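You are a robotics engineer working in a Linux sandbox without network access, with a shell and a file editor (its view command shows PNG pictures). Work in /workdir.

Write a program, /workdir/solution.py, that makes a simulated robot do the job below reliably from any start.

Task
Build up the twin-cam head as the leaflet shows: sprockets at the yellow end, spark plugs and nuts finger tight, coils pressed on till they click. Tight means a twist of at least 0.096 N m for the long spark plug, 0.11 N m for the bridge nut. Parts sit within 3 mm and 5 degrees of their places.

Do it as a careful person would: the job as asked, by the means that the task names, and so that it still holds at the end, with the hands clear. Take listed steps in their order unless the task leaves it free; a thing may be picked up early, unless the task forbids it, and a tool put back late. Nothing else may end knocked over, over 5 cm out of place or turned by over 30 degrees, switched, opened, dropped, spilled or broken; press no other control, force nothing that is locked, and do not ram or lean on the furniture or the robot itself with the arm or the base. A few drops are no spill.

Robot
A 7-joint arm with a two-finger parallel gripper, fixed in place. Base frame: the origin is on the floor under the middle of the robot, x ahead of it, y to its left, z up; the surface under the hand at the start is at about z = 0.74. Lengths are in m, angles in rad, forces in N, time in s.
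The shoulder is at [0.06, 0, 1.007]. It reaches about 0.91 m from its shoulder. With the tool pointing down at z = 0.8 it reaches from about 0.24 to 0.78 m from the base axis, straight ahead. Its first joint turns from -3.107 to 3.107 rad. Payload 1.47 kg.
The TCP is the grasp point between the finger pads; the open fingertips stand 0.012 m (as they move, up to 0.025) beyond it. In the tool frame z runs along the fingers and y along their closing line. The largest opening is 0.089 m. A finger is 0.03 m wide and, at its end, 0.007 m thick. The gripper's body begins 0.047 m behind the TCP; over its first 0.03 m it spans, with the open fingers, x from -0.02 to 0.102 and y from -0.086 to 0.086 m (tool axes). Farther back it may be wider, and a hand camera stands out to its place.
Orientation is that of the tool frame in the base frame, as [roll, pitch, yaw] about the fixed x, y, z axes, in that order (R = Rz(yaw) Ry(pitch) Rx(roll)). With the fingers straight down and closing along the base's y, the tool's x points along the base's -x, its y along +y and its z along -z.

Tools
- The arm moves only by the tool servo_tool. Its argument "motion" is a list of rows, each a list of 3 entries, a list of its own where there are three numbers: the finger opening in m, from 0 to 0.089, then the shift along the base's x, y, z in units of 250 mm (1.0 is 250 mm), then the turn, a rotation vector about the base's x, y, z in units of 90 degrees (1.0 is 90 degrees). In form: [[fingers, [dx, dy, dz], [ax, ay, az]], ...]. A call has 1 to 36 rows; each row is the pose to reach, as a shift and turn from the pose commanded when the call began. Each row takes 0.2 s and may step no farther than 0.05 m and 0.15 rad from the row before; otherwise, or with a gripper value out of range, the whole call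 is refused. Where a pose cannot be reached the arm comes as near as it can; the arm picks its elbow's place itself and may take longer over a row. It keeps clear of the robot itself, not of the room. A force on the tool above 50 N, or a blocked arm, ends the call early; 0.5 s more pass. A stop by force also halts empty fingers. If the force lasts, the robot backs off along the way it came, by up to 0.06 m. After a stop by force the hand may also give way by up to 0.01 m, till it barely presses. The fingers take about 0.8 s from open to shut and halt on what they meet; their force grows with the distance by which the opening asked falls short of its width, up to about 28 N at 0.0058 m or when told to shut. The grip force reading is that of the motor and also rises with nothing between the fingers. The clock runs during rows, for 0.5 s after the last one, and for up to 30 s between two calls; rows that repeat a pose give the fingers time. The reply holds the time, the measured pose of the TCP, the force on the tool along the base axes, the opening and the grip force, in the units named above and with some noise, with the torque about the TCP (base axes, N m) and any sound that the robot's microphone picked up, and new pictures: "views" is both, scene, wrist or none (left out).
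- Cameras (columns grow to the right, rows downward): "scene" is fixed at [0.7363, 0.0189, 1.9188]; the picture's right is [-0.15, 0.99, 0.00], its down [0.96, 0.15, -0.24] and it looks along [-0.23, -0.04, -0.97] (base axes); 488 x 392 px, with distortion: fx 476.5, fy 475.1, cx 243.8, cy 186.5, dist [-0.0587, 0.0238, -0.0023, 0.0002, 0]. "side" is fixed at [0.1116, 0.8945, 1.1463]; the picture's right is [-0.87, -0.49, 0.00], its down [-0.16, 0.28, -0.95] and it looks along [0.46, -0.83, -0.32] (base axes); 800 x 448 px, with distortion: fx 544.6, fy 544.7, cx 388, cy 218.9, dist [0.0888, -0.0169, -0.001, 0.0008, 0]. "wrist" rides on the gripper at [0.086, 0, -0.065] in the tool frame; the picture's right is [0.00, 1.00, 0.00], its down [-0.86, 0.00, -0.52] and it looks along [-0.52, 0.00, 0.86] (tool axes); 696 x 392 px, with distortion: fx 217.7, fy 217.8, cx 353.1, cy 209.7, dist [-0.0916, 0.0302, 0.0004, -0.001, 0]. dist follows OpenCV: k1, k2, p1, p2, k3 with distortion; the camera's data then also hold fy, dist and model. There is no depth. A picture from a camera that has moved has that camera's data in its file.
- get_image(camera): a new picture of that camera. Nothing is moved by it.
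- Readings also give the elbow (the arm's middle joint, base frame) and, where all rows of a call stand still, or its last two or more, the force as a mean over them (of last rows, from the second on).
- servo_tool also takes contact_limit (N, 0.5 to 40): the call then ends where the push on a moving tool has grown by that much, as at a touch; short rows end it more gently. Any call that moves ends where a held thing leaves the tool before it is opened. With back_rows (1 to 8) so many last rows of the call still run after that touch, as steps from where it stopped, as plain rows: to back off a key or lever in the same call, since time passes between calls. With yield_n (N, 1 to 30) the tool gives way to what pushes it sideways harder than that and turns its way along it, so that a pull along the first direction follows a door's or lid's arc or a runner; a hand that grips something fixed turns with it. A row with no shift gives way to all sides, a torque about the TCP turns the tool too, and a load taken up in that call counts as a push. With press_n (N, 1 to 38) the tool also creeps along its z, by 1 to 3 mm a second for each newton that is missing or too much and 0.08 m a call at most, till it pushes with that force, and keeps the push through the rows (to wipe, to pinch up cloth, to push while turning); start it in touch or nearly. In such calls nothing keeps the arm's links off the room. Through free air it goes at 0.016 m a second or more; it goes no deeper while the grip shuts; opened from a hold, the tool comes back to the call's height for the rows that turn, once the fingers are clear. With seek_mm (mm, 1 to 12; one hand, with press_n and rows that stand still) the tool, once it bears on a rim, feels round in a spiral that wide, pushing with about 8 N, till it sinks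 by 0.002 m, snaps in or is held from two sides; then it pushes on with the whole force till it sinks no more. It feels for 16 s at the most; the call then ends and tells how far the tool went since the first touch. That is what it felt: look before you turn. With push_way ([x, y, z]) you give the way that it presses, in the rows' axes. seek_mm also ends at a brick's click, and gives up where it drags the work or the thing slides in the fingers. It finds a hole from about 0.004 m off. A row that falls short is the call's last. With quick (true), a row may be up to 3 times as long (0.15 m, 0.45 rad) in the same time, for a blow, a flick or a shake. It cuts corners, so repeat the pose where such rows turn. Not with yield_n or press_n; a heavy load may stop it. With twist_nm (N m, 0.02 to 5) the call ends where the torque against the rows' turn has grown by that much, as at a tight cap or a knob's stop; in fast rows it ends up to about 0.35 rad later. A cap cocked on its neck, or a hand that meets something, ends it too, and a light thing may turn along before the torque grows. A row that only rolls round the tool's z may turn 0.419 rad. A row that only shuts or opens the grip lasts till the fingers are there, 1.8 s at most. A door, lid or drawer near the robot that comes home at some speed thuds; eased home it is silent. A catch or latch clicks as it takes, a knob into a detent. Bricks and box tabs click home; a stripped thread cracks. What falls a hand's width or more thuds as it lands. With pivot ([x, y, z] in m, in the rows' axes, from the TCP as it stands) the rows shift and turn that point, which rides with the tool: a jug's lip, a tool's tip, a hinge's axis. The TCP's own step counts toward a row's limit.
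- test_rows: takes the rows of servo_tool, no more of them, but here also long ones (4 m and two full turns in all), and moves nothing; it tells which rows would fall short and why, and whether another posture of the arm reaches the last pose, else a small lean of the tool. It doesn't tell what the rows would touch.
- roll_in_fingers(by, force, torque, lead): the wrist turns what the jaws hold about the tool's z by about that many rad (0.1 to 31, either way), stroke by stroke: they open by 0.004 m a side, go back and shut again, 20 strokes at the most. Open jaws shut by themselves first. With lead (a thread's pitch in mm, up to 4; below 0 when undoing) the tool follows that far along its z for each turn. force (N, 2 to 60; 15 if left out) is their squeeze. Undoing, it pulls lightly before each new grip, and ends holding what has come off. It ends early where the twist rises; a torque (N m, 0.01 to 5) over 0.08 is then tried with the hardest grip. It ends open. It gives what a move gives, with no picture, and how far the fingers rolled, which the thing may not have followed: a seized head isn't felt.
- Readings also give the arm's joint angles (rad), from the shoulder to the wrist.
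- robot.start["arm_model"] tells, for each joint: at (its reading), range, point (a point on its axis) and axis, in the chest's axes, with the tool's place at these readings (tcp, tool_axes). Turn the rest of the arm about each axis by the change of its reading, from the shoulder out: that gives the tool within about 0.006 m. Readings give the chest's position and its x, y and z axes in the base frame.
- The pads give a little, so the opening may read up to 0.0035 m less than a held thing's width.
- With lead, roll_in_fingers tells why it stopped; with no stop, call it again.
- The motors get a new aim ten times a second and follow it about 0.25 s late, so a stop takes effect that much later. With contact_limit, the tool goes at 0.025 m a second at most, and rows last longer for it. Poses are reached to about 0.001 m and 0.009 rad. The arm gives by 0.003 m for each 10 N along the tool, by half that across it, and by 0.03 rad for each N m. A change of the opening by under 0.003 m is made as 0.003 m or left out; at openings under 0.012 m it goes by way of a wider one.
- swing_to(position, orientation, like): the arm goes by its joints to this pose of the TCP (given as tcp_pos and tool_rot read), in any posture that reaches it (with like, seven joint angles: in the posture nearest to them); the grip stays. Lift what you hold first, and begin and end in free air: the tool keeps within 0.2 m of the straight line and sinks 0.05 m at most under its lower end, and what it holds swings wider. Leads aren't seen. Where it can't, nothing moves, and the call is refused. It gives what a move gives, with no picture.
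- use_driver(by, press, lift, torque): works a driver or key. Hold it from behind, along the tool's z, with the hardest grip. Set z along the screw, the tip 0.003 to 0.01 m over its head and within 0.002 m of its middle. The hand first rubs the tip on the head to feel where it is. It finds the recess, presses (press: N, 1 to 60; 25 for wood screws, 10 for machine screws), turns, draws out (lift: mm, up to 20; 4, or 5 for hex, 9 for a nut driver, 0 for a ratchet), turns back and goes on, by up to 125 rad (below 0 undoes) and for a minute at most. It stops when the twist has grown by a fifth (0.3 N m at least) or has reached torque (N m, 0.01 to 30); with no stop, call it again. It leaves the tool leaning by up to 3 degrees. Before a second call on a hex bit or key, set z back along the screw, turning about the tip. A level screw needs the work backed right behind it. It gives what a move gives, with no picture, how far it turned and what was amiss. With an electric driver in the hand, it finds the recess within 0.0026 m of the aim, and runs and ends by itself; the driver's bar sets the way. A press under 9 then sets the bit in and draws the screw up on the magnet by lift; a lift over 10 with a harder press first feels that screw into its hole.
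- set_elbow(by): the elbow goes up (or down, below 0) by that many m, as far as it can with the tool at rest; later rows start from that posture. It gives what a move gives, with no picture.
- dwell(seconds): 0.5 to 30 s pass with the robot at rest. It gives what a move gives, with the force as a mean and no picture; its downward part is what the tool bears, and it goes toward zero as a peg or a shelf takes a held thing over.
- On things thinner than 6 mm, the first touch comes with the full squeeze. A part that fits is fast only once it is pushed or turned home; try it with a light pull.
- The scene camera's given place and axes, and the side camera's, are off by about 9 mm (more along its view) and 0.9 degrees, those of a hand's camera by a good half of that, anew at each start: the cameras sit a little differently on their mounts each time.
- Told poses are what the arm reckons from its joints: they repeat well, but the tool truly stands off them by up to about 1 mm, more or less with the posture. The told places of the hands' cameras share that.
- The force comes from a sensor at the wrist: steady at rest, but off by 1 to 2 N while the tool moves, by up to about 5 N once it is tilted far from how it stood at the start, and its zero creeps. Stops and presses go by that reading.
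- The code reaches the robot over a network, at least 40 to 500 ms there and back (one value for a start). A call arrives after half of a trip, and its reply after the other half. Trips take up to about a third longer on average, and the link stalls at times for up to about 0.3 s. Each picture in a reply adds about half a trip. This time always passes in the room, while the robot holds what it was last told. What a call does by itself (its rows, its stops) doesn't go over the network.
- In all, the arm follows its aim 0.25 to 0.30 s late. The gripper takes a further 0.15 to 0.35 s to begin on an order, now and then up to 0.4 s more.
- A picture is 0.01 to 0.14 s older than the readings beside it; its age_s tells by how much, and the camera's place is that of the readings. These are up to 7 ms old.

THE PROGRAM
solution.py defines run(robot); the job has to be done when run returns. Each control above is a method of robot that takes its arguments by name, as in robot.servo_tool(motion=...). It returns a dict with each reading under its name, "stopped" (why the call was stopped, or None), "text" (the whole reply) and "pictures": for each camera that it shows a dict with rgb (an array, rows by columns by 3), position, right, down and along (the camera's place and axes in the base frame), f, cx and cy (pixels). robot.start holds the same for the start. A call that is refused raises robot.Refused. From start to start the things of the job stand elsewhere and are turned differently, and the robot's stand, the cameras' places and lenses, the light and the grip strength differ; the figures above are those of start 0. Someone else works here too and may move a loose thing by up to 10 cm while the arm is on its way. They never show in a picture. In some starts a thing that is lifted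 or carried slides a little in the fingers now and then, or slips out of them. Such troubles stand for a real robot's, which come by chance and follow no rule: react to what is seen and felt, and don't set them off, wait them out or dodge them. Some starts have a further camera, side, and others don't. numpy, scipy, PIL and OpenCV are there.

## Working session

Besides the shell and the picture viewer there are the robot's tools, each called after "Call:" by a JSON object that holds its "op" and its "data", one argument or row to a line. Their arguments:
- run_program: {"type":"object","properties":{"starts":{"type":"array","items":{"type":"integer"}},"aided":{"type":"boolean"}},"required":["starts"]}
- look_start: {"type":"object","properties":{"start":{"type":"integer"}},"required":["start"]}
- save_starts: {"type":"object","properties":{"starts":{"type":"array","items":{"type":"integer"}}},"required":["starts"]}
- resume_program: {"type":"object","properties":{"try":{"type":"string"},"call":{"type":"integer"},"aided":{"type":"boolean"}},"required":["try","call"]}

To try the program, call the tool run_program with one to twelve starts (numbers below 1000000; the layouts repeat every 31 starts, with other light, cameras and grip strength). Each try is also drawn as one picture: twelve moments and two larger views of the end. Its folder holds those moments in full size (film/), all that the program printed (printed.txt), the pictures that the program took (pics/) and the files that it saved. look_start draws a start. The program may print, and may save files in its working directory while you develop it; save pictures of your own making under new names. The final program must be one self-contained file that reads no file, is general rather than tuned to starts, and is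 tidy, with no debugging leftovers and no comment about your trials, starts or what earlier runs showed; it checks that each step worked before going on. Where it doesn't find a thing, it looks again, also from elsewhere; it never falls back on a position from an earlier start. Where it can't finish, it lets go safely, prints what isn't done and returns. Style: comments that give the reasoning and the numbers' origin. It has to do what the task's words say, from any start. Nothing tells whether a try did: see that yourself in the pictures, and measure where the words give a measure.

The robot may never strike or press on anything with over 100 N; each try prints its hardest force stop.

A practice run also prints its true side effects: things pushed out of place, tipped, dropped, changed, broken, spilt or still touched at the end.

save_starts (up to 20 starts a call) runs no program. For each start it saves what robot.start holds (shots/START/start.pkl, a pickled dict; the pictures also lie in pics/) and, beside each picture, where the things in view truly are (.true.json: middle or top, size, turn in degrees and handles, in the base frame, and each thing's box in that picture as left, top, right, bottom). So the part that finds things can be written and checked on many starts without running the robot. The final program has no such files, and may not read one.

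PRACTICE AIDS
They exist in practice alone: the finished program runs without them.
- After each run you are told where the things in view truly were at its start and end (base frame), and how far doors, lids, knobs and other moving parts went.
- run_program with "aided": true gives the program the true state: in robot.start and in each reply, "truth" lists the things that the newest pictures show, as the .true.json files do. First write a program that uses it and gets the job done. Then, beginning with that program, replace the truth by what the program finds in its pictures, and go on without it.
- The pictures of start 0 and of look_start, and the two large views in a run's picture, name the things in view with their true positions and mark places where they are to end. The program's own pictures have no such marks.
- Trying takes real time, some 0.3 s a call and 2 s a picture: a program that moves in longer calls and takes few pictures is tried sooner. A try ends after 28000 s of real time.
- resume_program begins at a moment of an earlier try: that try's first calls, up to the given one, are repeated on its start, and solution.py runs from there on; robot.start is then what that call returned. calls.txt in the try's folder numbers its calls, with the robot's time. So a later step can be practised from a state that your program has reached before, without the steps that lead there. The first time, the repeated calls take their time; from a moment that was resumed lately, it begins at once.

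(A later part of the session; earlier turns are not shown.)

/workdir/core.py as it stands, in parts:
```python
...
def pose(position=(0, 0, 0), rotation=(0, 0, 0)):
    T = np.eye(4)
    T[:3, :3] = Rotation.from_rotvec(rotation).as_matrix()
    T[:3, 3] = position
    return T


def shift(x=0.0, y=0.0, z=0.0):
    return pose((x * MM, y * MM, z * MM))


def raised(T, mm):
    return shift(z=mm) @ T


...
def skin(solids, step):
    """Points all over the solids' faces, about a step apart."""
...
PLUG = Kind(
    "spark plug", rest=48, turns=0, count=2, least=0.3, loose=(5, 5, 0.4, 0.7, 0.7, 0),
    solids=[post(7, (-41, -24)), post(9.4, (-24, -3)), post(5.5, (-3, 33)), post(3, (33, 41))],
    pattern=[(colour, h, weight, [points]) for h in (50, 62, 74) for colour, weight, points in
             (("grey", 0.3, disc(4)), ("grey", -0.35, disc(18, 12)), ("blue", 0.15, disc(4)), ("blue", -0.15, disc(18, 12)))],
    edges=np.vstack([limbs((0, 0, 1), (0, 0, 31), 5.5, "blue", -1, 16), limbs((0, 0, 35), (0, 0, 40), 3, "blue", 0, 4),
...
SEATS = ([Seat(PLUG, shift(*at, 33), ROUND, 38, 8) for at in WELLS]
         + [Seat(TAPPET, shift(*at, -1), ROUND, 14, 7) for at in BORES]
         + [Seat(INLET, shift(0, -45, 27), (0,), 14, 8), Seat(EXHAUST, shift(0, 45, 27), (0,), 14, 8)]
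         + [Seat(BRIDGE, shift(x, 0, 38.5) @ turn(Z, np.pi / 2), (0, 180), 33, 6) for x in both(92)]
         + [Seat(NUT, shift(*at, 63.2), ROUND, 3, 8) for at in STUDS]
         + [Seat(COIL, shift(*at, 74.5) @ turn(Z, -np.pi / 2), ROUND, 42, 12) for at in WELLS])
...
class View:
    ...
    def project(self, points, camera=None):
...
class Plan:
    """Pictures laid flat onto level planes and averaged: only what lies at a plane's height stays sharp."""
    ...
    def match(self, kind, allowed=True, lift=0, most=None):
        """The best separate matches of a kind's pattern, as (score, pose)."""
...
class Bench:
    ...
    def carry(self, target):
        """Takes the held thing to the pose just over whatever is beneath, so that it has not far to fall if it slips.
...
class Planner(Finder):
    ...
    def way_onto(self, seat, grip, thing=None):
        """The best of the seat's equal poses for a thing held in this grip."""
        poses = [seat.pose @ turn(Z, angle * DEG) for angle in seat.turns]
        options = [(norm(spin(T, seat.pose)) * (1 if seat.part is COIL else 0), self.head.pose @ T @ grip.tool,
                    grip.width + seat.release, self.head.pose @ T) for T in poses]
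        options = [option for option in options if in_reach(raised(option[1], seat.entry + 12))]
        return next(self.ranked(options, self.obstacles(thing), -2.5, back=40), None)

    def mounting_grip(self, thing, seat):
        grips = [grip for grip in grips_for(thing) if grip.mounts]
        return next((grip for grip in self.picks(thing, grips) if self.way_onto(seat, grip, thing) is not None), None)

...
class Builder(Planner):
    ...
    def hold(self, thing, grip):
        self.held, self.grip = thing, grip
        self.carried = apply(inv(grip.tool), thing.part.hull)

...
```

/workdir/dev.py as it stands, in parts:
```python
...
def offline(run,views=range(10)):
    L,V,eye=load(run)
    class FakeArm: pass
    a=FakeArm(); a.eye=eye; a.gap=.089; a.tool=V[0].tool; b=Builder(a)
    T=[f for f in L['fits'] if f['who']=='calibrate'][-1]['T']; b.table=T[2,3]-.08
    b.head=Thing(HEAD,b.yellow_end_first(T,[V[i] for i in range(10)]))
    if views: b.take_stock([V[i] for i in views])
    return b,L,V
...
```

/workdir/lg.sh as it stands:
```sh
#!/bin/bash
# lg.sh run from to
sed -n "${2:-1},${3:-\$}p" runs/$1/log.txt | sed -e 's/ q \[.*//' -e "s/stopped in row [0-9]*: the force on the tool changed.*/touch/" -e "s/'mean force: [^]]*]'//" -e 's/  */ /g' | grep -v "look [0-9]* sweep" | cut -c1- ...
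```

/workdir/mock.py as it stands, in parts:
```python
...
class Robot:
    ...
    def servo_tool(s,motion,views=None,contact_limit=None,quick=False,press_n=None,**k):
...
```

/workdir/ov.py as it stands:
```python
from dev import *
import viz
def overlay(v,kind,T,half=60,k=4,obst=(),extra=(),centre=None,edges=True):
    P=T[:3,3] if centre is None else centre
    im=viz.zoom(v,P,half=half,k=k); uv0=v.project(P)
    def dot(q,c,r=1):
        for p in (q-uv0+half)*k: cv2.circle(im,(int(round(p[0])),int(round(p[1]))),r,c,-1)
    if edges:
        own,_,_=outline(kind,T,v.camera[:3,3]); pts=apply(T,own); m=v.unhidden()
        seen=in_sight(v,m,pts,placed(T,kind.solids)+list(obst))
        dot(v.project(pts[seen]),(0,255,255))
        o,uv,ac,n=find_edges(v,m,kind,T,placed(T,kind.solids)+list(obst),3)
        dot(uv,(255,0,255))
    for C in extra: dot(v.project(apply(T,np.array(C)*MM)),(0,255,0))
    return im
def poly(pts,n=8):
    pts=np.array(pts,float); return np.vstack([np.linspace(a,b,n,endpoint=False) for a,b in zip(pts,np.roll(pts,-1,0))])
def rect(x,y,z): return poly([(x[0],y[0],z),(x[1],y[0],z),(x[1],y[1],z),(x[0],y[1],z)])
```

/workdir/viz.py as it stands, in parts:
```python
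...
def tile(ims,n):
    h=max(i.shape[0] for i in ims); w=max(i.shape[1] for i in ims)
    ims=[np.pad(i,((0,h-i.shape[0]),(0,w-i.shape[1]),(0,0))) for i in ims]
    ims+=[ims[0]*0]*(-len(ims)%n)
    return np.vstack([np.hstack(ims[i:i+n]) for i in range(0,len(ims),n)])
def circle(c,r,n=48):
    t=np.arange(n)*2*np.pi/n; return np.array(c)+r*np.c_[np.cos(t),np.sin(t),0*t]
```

View /workdir/runs/018_start0/film.png

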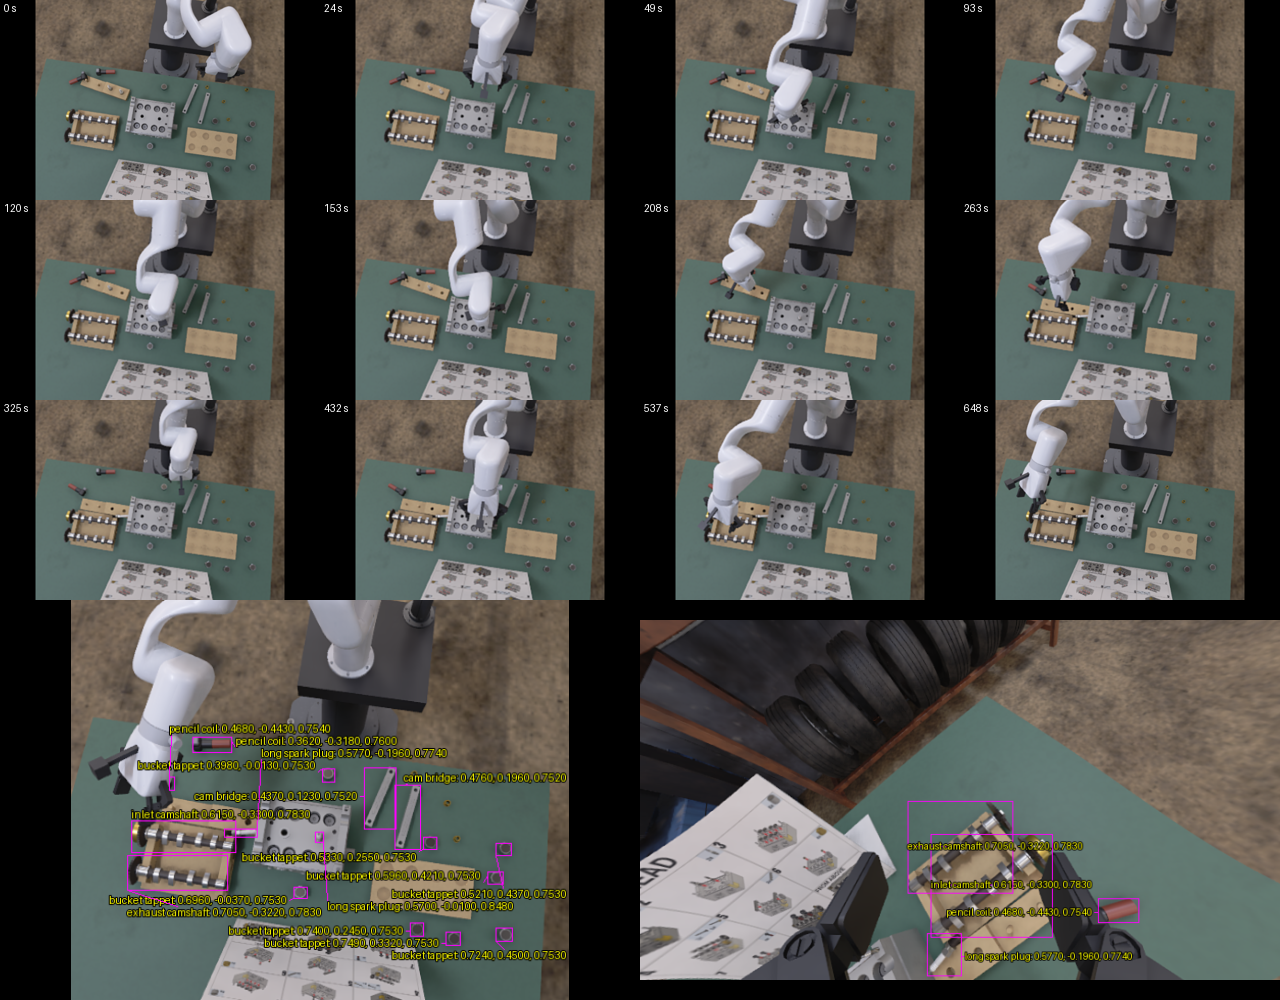

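```bash
cd /workdir && ./lg.sh 018_start0 20 32 | cut -c1-120; awk '$2>195 && $2<216' runs/018_start0/calls.txt; ls runs/018_start0/film | head -30; cat > t8.py <<'E'
from ov import *
b,L,V=offline('018_start0')
rack=[t for t in b.things if t.kind is RACK][0]
ims=[]
for i in (18,22,23,29,33,30):
    im=V[i].rgb[...,::-1].copy()
    for u,v in V[i].project(skin(rack.solids,.02)): cv2.circle(im,(int(u),int(v)),1,(0,0,255),-1)
    ims.append(im)
cv2.imwrite('v/a.png',viz.tile(ims,2))
E
python3 t8.py
```

```text
eye [-0.0003 0.0006 0.0002 -0.0123 0.0031 -0.0011] table 0.741 head [ 0.5697 -0.0506 0.821 ] -90.05
 leaflet [0.772 0.0365 0.741 ] 0
 tray [0.639 0.248 0.741] 90
 cradle [ 0.656 -0.3105 0.741 ] 90
 rack [ 0.442 -0.306 0.741] -101
 inlet camshaft [ 0.6133 -0.3122 0.7845] -90
 exhaust camshaft [ 0.7032 -0.3118 0.7849] -90
 bridge [0.4763 0.1942 0.7523] 170
 bridge [0.4366 0.1216 0.7523] 165
 coil [ 0.3609 -0.3185 0.7538] -80
 coil [ 0.4225 -0.4463 0.7629] 117
 spark plug [ 0.4492 -0.2726 0.789 ] 0
 spark plug [ 0.4609 -0.2137 0.7891] 0
71 196.2 s servo_tool
72 197.8 s servo_tool
73 198.7 s servo_tool
74 199.8 s servo_tool
75 202.2 s servo_tool
76 203.2 s servo_tool
77 204.2 s servo_tool
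78 205.2 s servo_tool
79 206.5 s servo_tool
80 208.3 s servo_tool
81 211.5 s servo_tool
82 212.7 s servo_tool
83 214.8 s servo_tool
00_0s.png
01_24s.png
02_49s.png
03_93s.png
04_120s.png
05_153s.png
06_208s.png
07_263s.png
08_325s.png
09_432s.png
10_537s.png
11_648s.png
```

View /workdir/v/a.png

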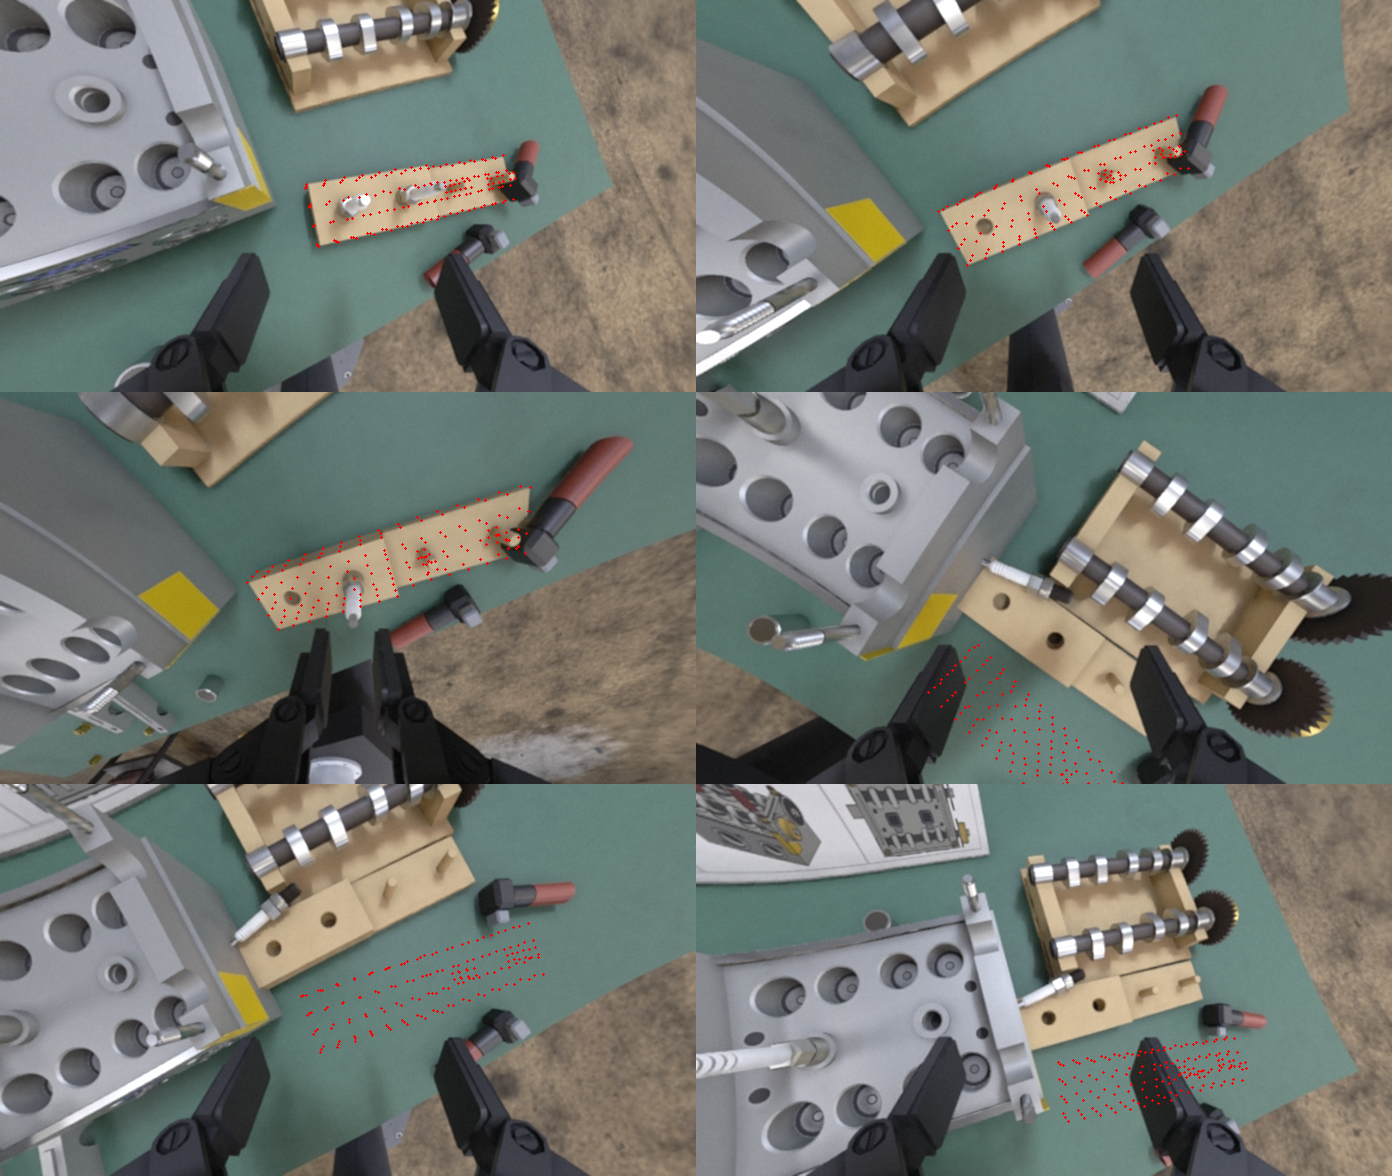

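```bash
cd /workdir && python3 - <<'E'
import cv2,numpy as np
ims=[cv2.imread(f'runs/018_start0/film/{n}.png') for n in ('05_153s','06_208s','07_263s')]
print(ims[0].shape)
h,w=ims[0].shape[:2]
cv2.imwrite('v/a.png',np.hstack([cv2.resize(i[int(h*.22):int(h*.8),int(w*.05):int(w*.55)],None,fx=2.6*488/w,fy=2.6*488/w,interpolation=cv2.INTER_CUBIC) for i in ims]))
E
grep -n "held thing left" runs/018_start0/log.txt | cut -c1-400
cat > t9.py <<'E'
from ov import *
b,L,V=offline('018_start0')
class A: pass
import core
arm=b.arm; th=[t for t in b.things if t.part is PLUG and t.pose[1,3]<-.25][0]
o=[t for t in b.things if t.part is PLUG and t is not th][0]; o.pose=b.head.pose@shift(-40,0,28)
g=b.mounting_grip(th,SEATS[1]); b.things.remove(th); b.hold(th,g); arm.tool=th.pose@g.tool; arm.gap=.0104
def move(*w,**k): print([np.round(T[:3,3],3).tolist() for T in w])
arm.move=move
b.carry(raised(b.way_onto(SEATS[1],g)@g.tool,48))
E
python3 t9.py
```

```text
(400, 640, 3)
78:  stop move 212 [0.5693, -0.0909, 0.928] F [0.1, -0.2, 0.0] g 0.0 stopped in row 14: the held thing left the tool; the commanded pose is now the measured one []
[[0.449, -0.273, 0.815], [0.449, -0.273, 0.846]]
[[0.449, -0.273, 0.846], [0.476, -0.276, 0.846], [0.502, -0.275, 0.846], [0.528, -0.269, 0.822], [0.54, -0.246, 0.839], [0.544, -0.22, 0.884], [0.553, -0.195, 0.929], [0.563, -0.17, 0.929], [0.566, -0.144, 0.929], [0.566, -0.117, 0.929], [0.57, -0.091, 0.929], [0.57, -0.091, 0.928]]
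```

View /workdir/v/a.png

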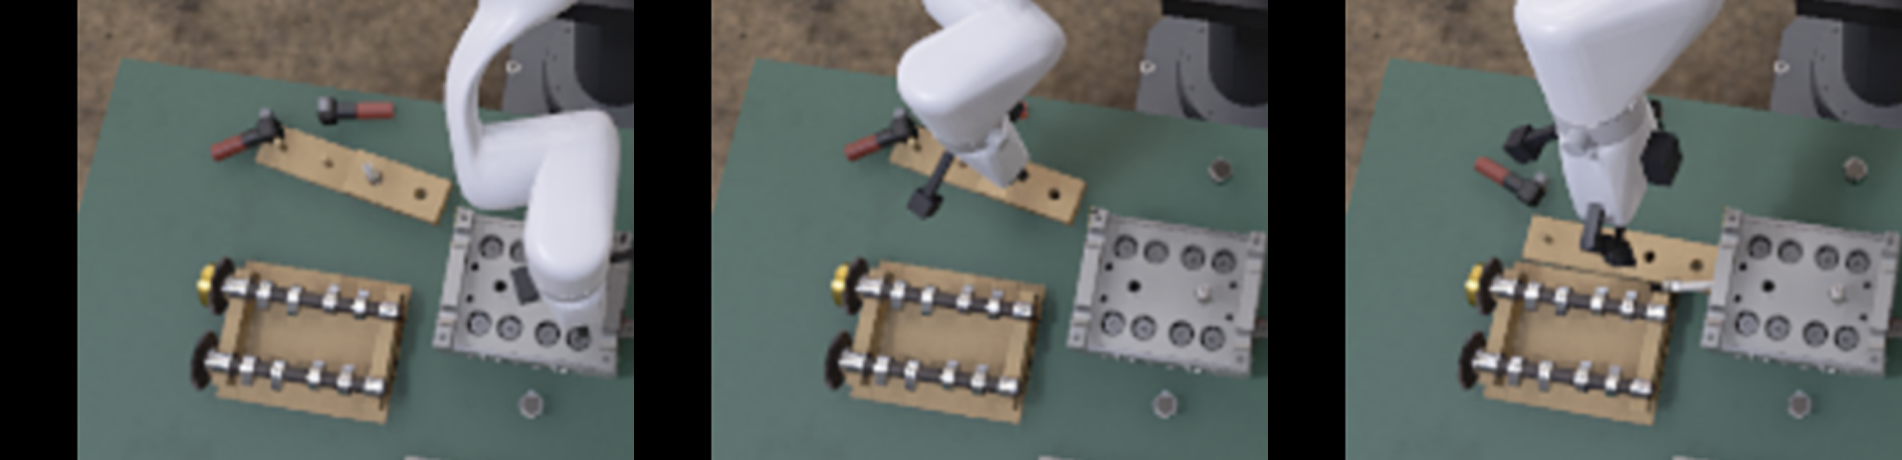

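```bash
cd /workdir && cp solution.py wrapper.py && cat > solution.py <<'E'
import cv2
def run(robot):
    r=robot.start; print(r['tcp_pos'],r['finger_gap'],r['wrist_force'],r['text'][-200:])
    r=robot.servo_tool(motion=[[0,[0,0,0],[0,0,0]]],views='both')
    print(r['tcp_pos'],r['finger_gap'],r['wrist_force'],[ (t['name'],t['centre'],t.get('tilt')) for t in r['truth'] if 'plug' in t['name'] or 'coil' in t['name']])
    cv2.imwrite('w.png',r['pictures']['wrist']['rgb'][...,::-1])
E
```

```text
(no output)
```

Call:
{"op": "resume_program", "data": {
  "try": "018_start0",
  "call": 80,
  "aided": true
}}

```text
start 0: the program ran to its end; ended at 209 s after 1 calls; force stops 0; side effects: wj spark is still touched; picture: runs/019_start0/film.png
truly, at the start (base frame, m): bucket tappet middle [0.533, 0.255, 0.753], turned 155.0 degrees; bucket tappet middle [0.596, 0.421, 0.753], turned -119.0 degrees; bucket tappet middle [0.74, 0.245, 0.753], turned -10.0 degrees; bucket tappet middle [0.521, 0.437, 0.753], turned -101.0 degrees; bucket tappet middle [0.749, 0.332, 0.753], turned 41.0 degrees; bucket tappet middle [0.398, -0.013, 0.753], turned -34.0 degrees; bucket tappet middle [0.724, 0.45, 0.753], turned 107.0 degrees; bucket tappet middle [0.696, -0.037, 0.753], turned 117.0 degrees; inlet camshaft middle [0.614, -0.33, 0.783], turned -90.0 degrees; exhaust camshaft middle [0.704, -0.321, 0.783], turned -90.0 degrees; cam bridge middle [0.437, 0.123, 0.752], turned -106.0 degrees; cam bridge middle [0.476, 0.196, 0.752], turned 80.0 degrees; long spark plug middle [0.461, -0.213, 0.788], turned -101.0 degrees; long spark plug middle [0.45, -0.272, 0.788], turned -101.0 degrees; pencil coil middle [0.362, -0.318, 0.76], turned -170.0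 degrees; pencil coil middle [0.418, -0.45, 0.762], turned -63.0 degrees
truly, at the end (base frame, m): bucket tappet middle [0.533, 0.255, 0.753], turned 155.0 degrees; bucket tappet middle [0.596, 0.421, 0.753], turned -119.0 degrees; bucket tappet middle [0.74, 0.245, 0.753], turned -10.0 degrees; bucket tappet middle [0.521, 0.437, 0.753], turned -101.0 degrees; bucket tappet middle [0.749, 0.332, 0.753], turned 41.0 degrees; bucket tappet middle [0.398, -0.013, 0.753], turned -34.0 degrees; bucket tappet middle [0.724, 0.45, 0.753], turned 107.0 degrees; bucket tappet middle [0.696, -0.037, 0.753], turned 117.0 degrees; inlet camshaft middle [0.614, -0.33, 0.783], turned -90.0 degrees; exhaust camshaft middle [0.704, -0.321, 0.783], turned -90.0 degrees; cam bridge middle [0.437, 0.123, 0.752], turned -106.0 degrees; cam bridge middle [0.476, 0.196, 0.752], turned 80.0 degrees; long spark plug middle [0.57, -0.01, 0.848], turned -66.0 degrees; long spark plug middle [0.449, -0.273, 0.788], turned -104.0 degrees; pencil coil middle [0.362, -0.318, 0.76], turned -170.0 degrees; pencil coil middle [0.418, -0.45, 0.762], turned -63.0 degrees
[0.4494, -0.2722, 0.8465] 0.0084 [0.0, -0.3, -0.5]  -0.079]
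elbow: [0.145, -0.06, 1.2859]
joints allow a turn about the tool's z of: [3.142, -2.967]
chest position: [-0.0001, 0.0, 1.0068]
chest axes: [[1.0, 0.0, 0.0], [0.0, 1.0, 0.0], [0.0, 0.0, 1.0]]
[0.4492, -0.2721, 0.8461] 0.0084 [-0.1, -0.4, -0.5] [('long spark plug', [0.57, -0.01, 0.848], 0), ('long spark plug', [0.449, -0.273, 0.788], 1), ('pencil coil', [0.362, -0.318, 0.76], 87), ('pencil coil', [0.418, -0.45, 0.762], 77)]
```

```bash
cd /workdir && cp wrapper.py solution.py; cat > t8.py <<'E'
from ov import *
b,L,V=offline('018_start0'); b.things=[t for t in b.things if t.part is not PLUG]
for vs in ([29],[29,30,31,32],[33],range(54,64)):
  views=[V[i] for i in vs]; plan=Plan(views,b.table,(.4,-.4),(.75,0))
  near=norm(plan.grid-(.577,-.196),axis=-1)<.04
  for lift in (0,12,24,36):
    print(list(vs)[:4],lift,[(round(s,2),np.round(T[:2,3],3),round(np.arctan2(T[1,2],T[0,2])/DEG)) for s,T in plan.match(replace(LYING_PLUG,least=.1),near,lift,most=2)])
E
python3 t8.py | sed 's/np.float[0-9]*//g; s/array//g'; ./lg.sh 018_start1 43 | grep -E ">>|!!|real|screw|insert|grip|confirm|stay|REFUSED" | sed 's/np.float64//g; s/z\[.*hand/hand/; s/ T \[.*\] \([0-9]\)/ \1/' | cut -c1-150 | head -150
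```

```text
[29] 0 [((0.98), ([ 0.578, -0.198]), 103), ((0.5), ([ 0.576, -0.164]), -97)]
[29] 12 [((0.97), ([ 0.578, -0.196]), 102), ((0.46), ([ 0.619, -0.215]), -79)]
[29] 24 [((0.94), ([ 0.577, -0.196]), 102), ((0.49), ([ 0.617, -0.213]), 97)]
[29] 36 [((0.9), ([ 0.577, -0.197]), 102), ((0.47), ([ 0.617, -0.211]), 90)]
[29, 30, 31, 32] 0 [((0.59), ([ 0.58 , -0.202]), 104), ((0.3), ([ 0.577, -0.158]), -97)]
[29, 30, 31, 32] 12 [((0.72), ([ 0.578, -0.199]), 103), ((0.34), ([ 0.576, -0.16 ]), -97)]
[29, 30, 31, 32] 24 [((0.89), ([ 0.577, -0.198]), 102), ((0.43), ([ 0.616, -0.221]), -87)]
[29, 30, 31, 32] 36 [((0.76), ([ 0.577, -0.195]), 102), ((0.5), ([ 0.615, -0.217]), -86)]
[33] 0 [((0.96), ([ 0.59 , -0.196]), 102), ((0.29), ([ 0.621, -0.21 ]), -7)]
[33] 12 [((0.95), ([ 0.584, -0.196]), 102), ((0.4), ([ 0.584, -0.163]), -105)]
[33] 24 [((0.93), ([ 0.578, -0.197]), 102), ((0.31), ([ 0.605, -0.213]), -8)]
[33] 36 [((0.88), ([ 0.571, -0.198]), 102), ((0.43), ([ 0.615, -0.21 ]), 94)]
[54, 55, 56, 57] 0 [((0.5), ([ 0.58 , -0.194]), 101), ((0.23), ([ 0.575, -0.236]), -113)]
[54, 55, 56, 57] 12 [((0.66), ([ 0.579, -0.196]), 101), ((0.26), ([ 0.574, -0.232]), -113)]
[54, 55, 56, 57] 24 [((0.77), ([ 0.577, -0.197]), 102), ((0.42), ([ 0.617, -0.221]), -87)]
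[54, 55, 56, 57] 36 [((0.67), ([ 0.575, -0.196]), 102), ((0.48), ([ 0.615, -0.221]), -87)]
>> fill 0 spark plug 95
>> take PLUG [ 0.376 -0.1909 0.789 ] hand[-0.01 -0. -1. ] twist -1 mounts True 104
 grip [20] [(0.78), (0.68), (0.79), (0.83), (0.72), (0.87), (0.34)] d [-0.8 0.1 -0. ] 1.2 
 insert [0.5198 0.0397 0.88 ] gap 0.0179 F [-0.2, -0.1, 0.2] T [0.03, -0.03, 0.0] []
 screw [0.52 0.0401 0.8743] gap 0.0163 F [-0.3, -0.3, 0.0] 25.05 [, 'fingers rolled: 1.92', 'strokes: 4']
 real 95
>> fill 1 spark plug 205
>> take PLUG [ 0.3795 -0.2505 0.789 ] hand[-0.01 -0. -1. ] twist 7 mounts True 214
 grip [24] [(0.83), (0.76), (0.88), (0.91), (0.76), (0.86), (0.39)] d [-0.6 0.2 0.5] 0.9 
 insert [ 0.5202 -0.0397 0.8793] gap 0.0179 F [-0.4, -0.3, 0.1] T [0.05, -0.06, 0.0] []
 screw [ 0.5201 -0.0394 0.8747] gap 0.0173 F [-0.4, -0.2, 0.1] 25.0 [, 'fingers rolled: 1.868', 'strokes: 3']
 real 99
>> fill 2 tappet 305
>> take TAPPET [0.4667 0.1566 0.7539] hand[ 0. -0. -1.] twist -54 mounts True 314
 grip [28] [(0.93), (0.53), (0.93), (0.93), (0.95), (0.93), (0.95)] d [-0.8 0.1 -1. ] 1.5 
 insert [0.4752 0.0223 0.8474] gap 0.0346 F [-0.3, -0.3, 0.3] T [0.06, -0.05, 0.0] []
 look 30 confirm 360 [0.4484 0.0102 0.8828]
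 fit 66 confirm tappet [29, 30] [0.476 0.021 0.8163] d [ 0.9 -1.1 -3.8] [0. 0. 0.] share 0.79
>> examine F_TAPPET [0.475 0.0221 0.8201] z[0. 0. 1.] x[ 0.26 -0.97 0. ] 360
 real 63
>> fill 3 tappet 377
>> take TAPPET [0.6985 0.0114 0.7537] hand[ 0. -0. -1.] twist -74 mounts True 388
 grip [36] [(0.9), (0.9), (0.71), (0.9), (0.9), (0.9), (0.9)] d [-0.9 0.1 -0.3] 1.2 
 insert [0.5651 0.0228 0.8474] gap 0.0355 F [-0.2, -0.4, 0.3] T [0.07, -0.03, 0.0] []
 look 38 confirm 428 [0.526 0.0781 0.9443]
 fit 88 confirm tappet [37, 38] [0.5654 0.0224 0.8187] d [ 0.2 -0.3 -1.4] [ 0. 0. -0.] share 0.92
 real 40
>> fill 4 tappet 428
>> take TAPPET [0.3285 0.1759 0.7539] hand[ 0. -0. -1.] twist 3 mounts True 437
 grip [41] [(0.95), (0.62), (0.63), (0.95), (0.95), (0.95), (0.95)] d [-1.4 0. -1.9] 0.9 CHANGED [1.2 0.7 1.9] [-0.5 0.8 0. ]
 insert [ 0.476 -0.0219 0.8485] gap 0.0352 F [-0.6, -2.4, 0.9] T [0.04, 0.01, 0.0] []
 look 43 confirm 474 [ 0.4337 -0.0088 0.8752]
 fit 100 confirm tappet [42, 43] [ 0.4754 -0.0221 0.8168] d [ 1.2 -0.9 -3.3] [0. 0. 0.] share 0.93
>> examine F_TAPPET [ 0.4742 -0.0213 0.8201] z[0. 0. 1.] x[ 0.87 -0.5 0. ] 474
 real 57
>> fill 5 tappet 498
>> take TAPPET [0.7092 0.1547 0.7536] hand[ 0. -0. -1.] twist -47 mounts True 509
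 grip [49] [(1.0), (0.66), (1.0), (1.0), (1.0), (1.0), (1.0)] d [-0.8 -0. -1.7] 0.9 
 insert [ 0.5647 -0.0224 0.8483] gap 0.0339 F [-0.1, -2.3, 0.6] T [0.07, -0.03, -0.01] []
 look 51 confirm 547 [0.5244 0.0364 0.9418]
 fit 122 confirm tappet [50, 51] [ 0.5655 -0.0217 0.8187] d [ 0.7 0.2 -1.4] [ 0. 0. -0.] share 0.98
 real 41
>> fill 6 tappet 547
>> take TAPPET [0.3703 0.3385 0.7538] hand[ 0. -0. -1.] twist 2 mounts True 556
 grip [54] [(0.85), (0.95), (0.59), (0.85), (0.9), (0.85), (0.95)] d [-0.2 1. -0.3] 0.6 
 stay {'press_n': 8, 'seek_mm': 4, 'push_way': [0, 0, -1]} [0.4749 0.058 0.8473] gap 0.0275 F [-0.1, -2.8, 7.8] T [-0.12, 0.13, 0.02] [, 'the tool wen
 insert [0.4733 0.0591 0.8474] gap 0.0339 F [2.0, -0.8, -0.9] T [0.06, -0.08, -0.01] []
 look 56 confirm 618 [0.4359 0.0922 0.9104]
 fit 134 confirm tappet [55, 56] [0.4746 0.0582 0.8188] d [-0.1 -0.1 -1.3] [ 0. 0. -0.] share 0.87
 real 73
>> fill 7 tappet 618
>> take TAPPET [0.3466 0.4253 0.7537] hand[ 0. -0. -1.] twist -4 mounts True 626
 grip [59] [(0.98), (0.95), (0.81), (0.98), (0.98), (0.98), (0.74)] d [-0.2 -1.3 -1.9] 1.2 CHANGED [0.5 1.2 1.9] [-1.1 0.6 -0. ]
 stop stay 656 [0.5649, 0.0594, 0.8484] F [0.4, -0.7, 0.3] g 0.0282 stopped in row 2: it sank and bears again, or is held from two sides; the commande
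 stay {'press_n': 8, 'seek_mm': 4, 'push_way': [0, 0, -1]} [0.5649 0.0594 0.8484] gap 0.0282 F [0.4, -0.7, 0.3] T [0.09, -0.01, -0.01] [, 'the tool we
 insert [0.5647 0.0594 0.8481] gap 0.0355 F [-0.6, -0.6, -0.3] T [0.1, 0.02, -0.01] []
 look 61 confirm 672 [0.5258 0.0937 0.9091]
 fit 146 confirm tappet [60, 61] [0.5654 0.0579 0.8179] d [ 0.7 0.5 -2.2] [0. 0. 0.] share 0.86
 real 48
>> fill 8 tappet 672
>> take TAPPET [0.716 0.4253 0.7538] hand[ 0.43 0.25 -0.87] twist 3 mounts False 683
>> put_down [0.388 0.364 0.754] z[0. 0. 1.] 697
>> examine F_TAPPET [0.3885 0.3639 0.7531] z[ 0. -0. 1.] x[0.95 0.31 0. ] 714
>> take F_TAPPET [0.3881 0.3637 0.7533] hand[ 0. -0. -1.] twist 4 mounts True 733
 grip [70] [(0.85), (0.9), (0.6), (0.87), (0.72), (0.9), (0.78)] d [-0.3 -0.5 0.1] 1.2 
 insert [ 0.4752 -0.0577 0.8473] gap 0.0355 F [0.6, -0.1, 0.1] T [0.04, 0.02, -0.02] []
 look 72 confirm 776 [ 0.4541 -0.0616 0.8865]
 fit 169 confirm tappet [71, 72] [ 0.4755 -0.0572 0.8192] d [ 0.5 0.2 -0.9] [ 0. 0. -0.] share 0.85
 real 84
>> fill 9 tappet 776
>> take TAPPET [0.6323 0.4806 0.7539] hand[ 0.18 0.18 -0.97] twist -5 mounts False 787
>> put_down [0.388 0.364 0.754] z[0. 0. 1.] 802
>> examine F_TAPPET [0.3883 0.3648 0.7544] z[ 0. -0. 1.] x[ 1. 0.05 -0. ] 818
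>> take F_TAPPET [0.388 0.3642 0.753 ] hand[ 0. -0. -1.] twist 1 mounts True 839
 grip [81] [(0.98), (0.98), (0.64), (0.98), (0.76), (0.98), (0.82)] d [-0.1 1.4 -0.9] 0.9 
 stay {'press_n': 8, 'seek_mm': 4, 'push_way': [0, 0, -1]} [ 0.5649 -0.0581 0.8477] gap 0.0275 F [-2.5, -0.3, 11.9] T [-0.18, 0.26, 0.01] [, 'the tool
 insert [ 0.5635 -0.0581 0.8474] gap 0.0346 F [0.2, 0.0, 0.4] T [0.03, 0.03, -0.01] []
 look 83 confirm 903 [ 0.5786 -0.0264 0.9184]
 fit 192 confirm tappet [82, 83] [ 0.5647 -0.0577 0.8192] d [ 0.1 -0. -0.9] [ 0. 0. -0.] share 0.95
 real 117
>> fill 10 inlet camshaft 903
>> take INLET [ 0.503 -0.3384 0.7841] hand[ 0. -0. -1.] twist 51 mounts True 918
 grip [88] [(0.71), (0.57), (0.71), (0.71), (0.23), (0.52), (0.32)] d [-0.1 0.5 -1.2] 0.6 
 insert [0.4755 0.0005 0.8658] gap 0.0259 F [0.2, -0.2, 0.2] T [0.06, 0.03, -0.02] []
 look 90 confirm 959 [0.4915 0.0006 0.9651]
 fit 204 confirm inlet camshaft [89, 90] [ 0.4752 -0.0004 0.8476] d [ 0.6 -0.9 -0.5] [0. 0. 0.] share 0.7
 real 45
>> fill 11 exhaust camshaft 959
>> take EXHAUST [ 0.6832 -0.4095 0.7673] hand[ 0.09 -0.08 -0.99] twist 7 mounts False 977
>> put_down [ 0.508 -0.498 0.765] z[ 0.1 -0. 0.99] 992
>> examine F_EXHAUST [ 0.5089 -0.4981 0.7632] z[ 0.1 -0.01 0.99] x[-0.99 0.05 0.1 ] 1010
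>> take F_EXHAUST [ 0.5091 -0.4981 0.7633] hand[-0.11 0.01 -0.99] twist -45 mounts True 1023
 grip [101] [(0.8), (0.8), (0.63), (0.62), (0.45), (0.62), (0.4)] d [ 0.2 -1.7 0. ] 0.4 
 insert [0.564 0.0005 0.8643] gap 0.0259 F [0.1, 0.1, 0.5] T [0.01, 0.03, -0.03] []
 look 103 confirm 1070 [0.5796 0.0017 0.9616]
 fit 235 confirm exhaust camshaft [102, 103] [0.5653 0.0003 0.8472] d [ 0.2 -0.6 -0.9] [0. 0. 0.1] share 0.78
 real 87
>> fill 12 bridge 1070
>> take BRIDGE [0.4334 0.2658 0.7521] hand[ 0. -0. -1.] twist 29 mounts True 1079
 grip [106] [(0.81), (0.81), (0.81), (0.55), (0.59), (0.47), (0.43)] d [ 0.1 -0.1 -0.6] 0.3 
 insert [0.5192 0.0928 0.8833] gap 0.0237 F [0.0, 0.0, 0.6] T [0.01, 0.01, -0.03] []
 look 108 confirm 1117 [0.482 0.1231 0.9453]
 fit 247 confirm bridge [107, 108] [0.5198 0.0923 0.8594] d [-0.7 -0.2 -0.2] [0. 0. 0.1] share 0.74
 real 38
>> fill 13 bridge 1117
>> take BRIDGE [0.3887 0.0449 0.7521] hand[ 0.15 -0.69 -0.71] twist 95 mounts False 1123
>> put_down [0.432 0.27 0.752] z[0. 0. 1.] 1148
>> examine F_BRIDGE [0.4328 0.2704 0.7524] z[-0. 0. 1.] x[-0.59 0.81 -0.01] 1168
>> take F_BRIDGE [0.433 0.2704 0.752 ] hand[ 0. 0. -1.] twist -90 mounts True 1192
 grip [117] [(0.8), (0.61), (0.8), (0.61), (0.56), (0.45), (0.28)] d [ 1. 0. -1.4] 0.5 
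 stay {'press_n': 8, 'seek_mm': 4, 'push_way': [0, 0, -1]} [ 0.5182 -0.0914 0.8826] gap 0.0179 F [-1.4, 1.7, 8.4] T [0.03, -0.14, 0.49] [, 'the tool w
 insert [ 0.5163 -0.0931 0.8823] gap 0.023 F [-0.6, 1.2, 0.3] T [0.02, 0.0, -0.04] []
 look 119 confirm 1256 [ 0.4781 -0.0489 0.9387]
 fit 269 confirm bridge [118, 119] [ 0.5197 -0.0914 0.8599] d [1.1 0. 0.3] [ 0. 0. -0.6] share 0.86
 real 144
>> fill 14 nut 1256
>> take NUT [0.4599 0.3608 0.747 ] hand[ 0. -0. -1.] twist -3 mounts True 1265
 grip [122] [(0.92), (0.92), (0.58), (0.92), (0.5), (0.92), (0.5)] d [0.7 0.2 0.7] 2.8 
 insert [0.4517 0.0926 0.9077] gap 0.0211 F [-0.3, 0.1, 0.4] T [0.0, -0.03, -0.02] []
 screw [0.451 0.092 0.9009] gap 0.0211 F [0.0, 0.0, 0.5] 37.57 [, 'fingers rolled: 1.868', 'strokes: 3']
 real 150
>> fill 15 nut 1372
>> take NUT [0.4701 0.4155 0.747 ] hand[ 0. -0. -1.] twist 0 mounts True 1381
 grip [126] [(0.83), (0.83), (0.5), (0.83), (0.46), (0.92), (0.46)] d [0.2 0.1 1.4] 3.6 CHANGED [-0. -0.1 -1.4] [ 2.5 -2.5 -0. ]
 insert [0.5873 0.0916 0.9078] gap 0.0211 F [-0.1, 0.3, 0.4] T [-0.03, 0.01, -0.02] []
 screw [0.5887 0.0918 0.9004] gap 0.0211 F [-0.2, 0.1, 0.3] 37.62 [, 'fingers rolled: 1.92', 'strokes: 3']
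 real 165
>> fill 16 nut 1490
>> take NUT [0.399 0.4245 0.747 ] hand[ 0. -0. -1.] twist 6 mounts True 1500
 grip [130] [(0.48), (0.55), (0.55), (0.65), (0.55), (0.7), (0.45)] d [-0.5 0.6 0. ] 1.2 CHANGED [0.8 0.7 0.7] [ 9.1 -9.1 0. ]
 insert [ 0.4505 -0.0883 0.9101] gap 0.0227 F [-0.2, -0.1, 0.5] T [0.04, -0.01, 0.01] []
 screw [ 0.4512 -0.0912 0.9 ] gap 0.0224 F [0.3, 0.2, 0.7] 41.68 [, 'fingers rolled: 0.75', 'strokes: 2']
 real 482
>> fill 17 nut 1755
>> take NUT [0.3794 0.4826 0.747 ] hand[ 0. -0. -1.] twist -4 mounts True 1765
 grip [134] [(1.0), (0.5), (1.0), (1.0), (0.53), (0.79), (0.56)] d [-0. -0. 0.6] 2.1 
 insert [ 0.5892 -0.0914 0.9077] gap 0.0211 F [0.4, 0.2, 0.7] T [0.0, 0.08, -0.01] []
 screw [ 0.5888 -0.0913 0.9005] gap 0.0221 F [0.1, 0.8, 0.5] 42.35 [, 'fingers rolled: 0.017', 'strokes: 2']
 real 541
>> fill 18 coil 2041
>> take STANDING_COIL [ 0.3837 -0.3177 0.7992] hand[ 0.01 -0. -1. ] twist -49 mounts True 2058
 grip [140] [(0.88), (0.86), (0.88), (0.88), (0.88), (0.91), (0.88)] d [0.9 0.2 1.7] 0.5 
 insert [0.5204 0.0401 0.9491] gap 0.0445 F [0.2, 0.7, 0.6] T [-0.07, 0.05, -0.01] []
 stay {'press_n': 15} [0.5204 0.0402 0.9657] gap 0.0 F [-0.5, 0.2, 15.5] T [-0.11, 0.14, -0.02] []
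 stop stay 2183 [0.5204, 0.0396, 0.9647] F [-0.5, -2.1, 23.5] g 0.0 None [, 'heard: snap']
 stay {'press_n': 23} [0.5204 0.0396 0.9647] gap 0.0 F [-0.5, -2.1, 23.5] T [-0.14, 0.23, 0.05] [, 'heard: snap']
 real 158
>> fill 19 coil 2204
>> take COIL [ 0.3202 -0.3909 0.7548] hand[ 0.3 0.48 -0.83] twist -117 mounts True 2221
 REFUSED it found no way there; nothing moved [ 0.276 -0.339 1.031] [-1.15 -0.74 0. 2.98 0. -0.08 0.26]
```

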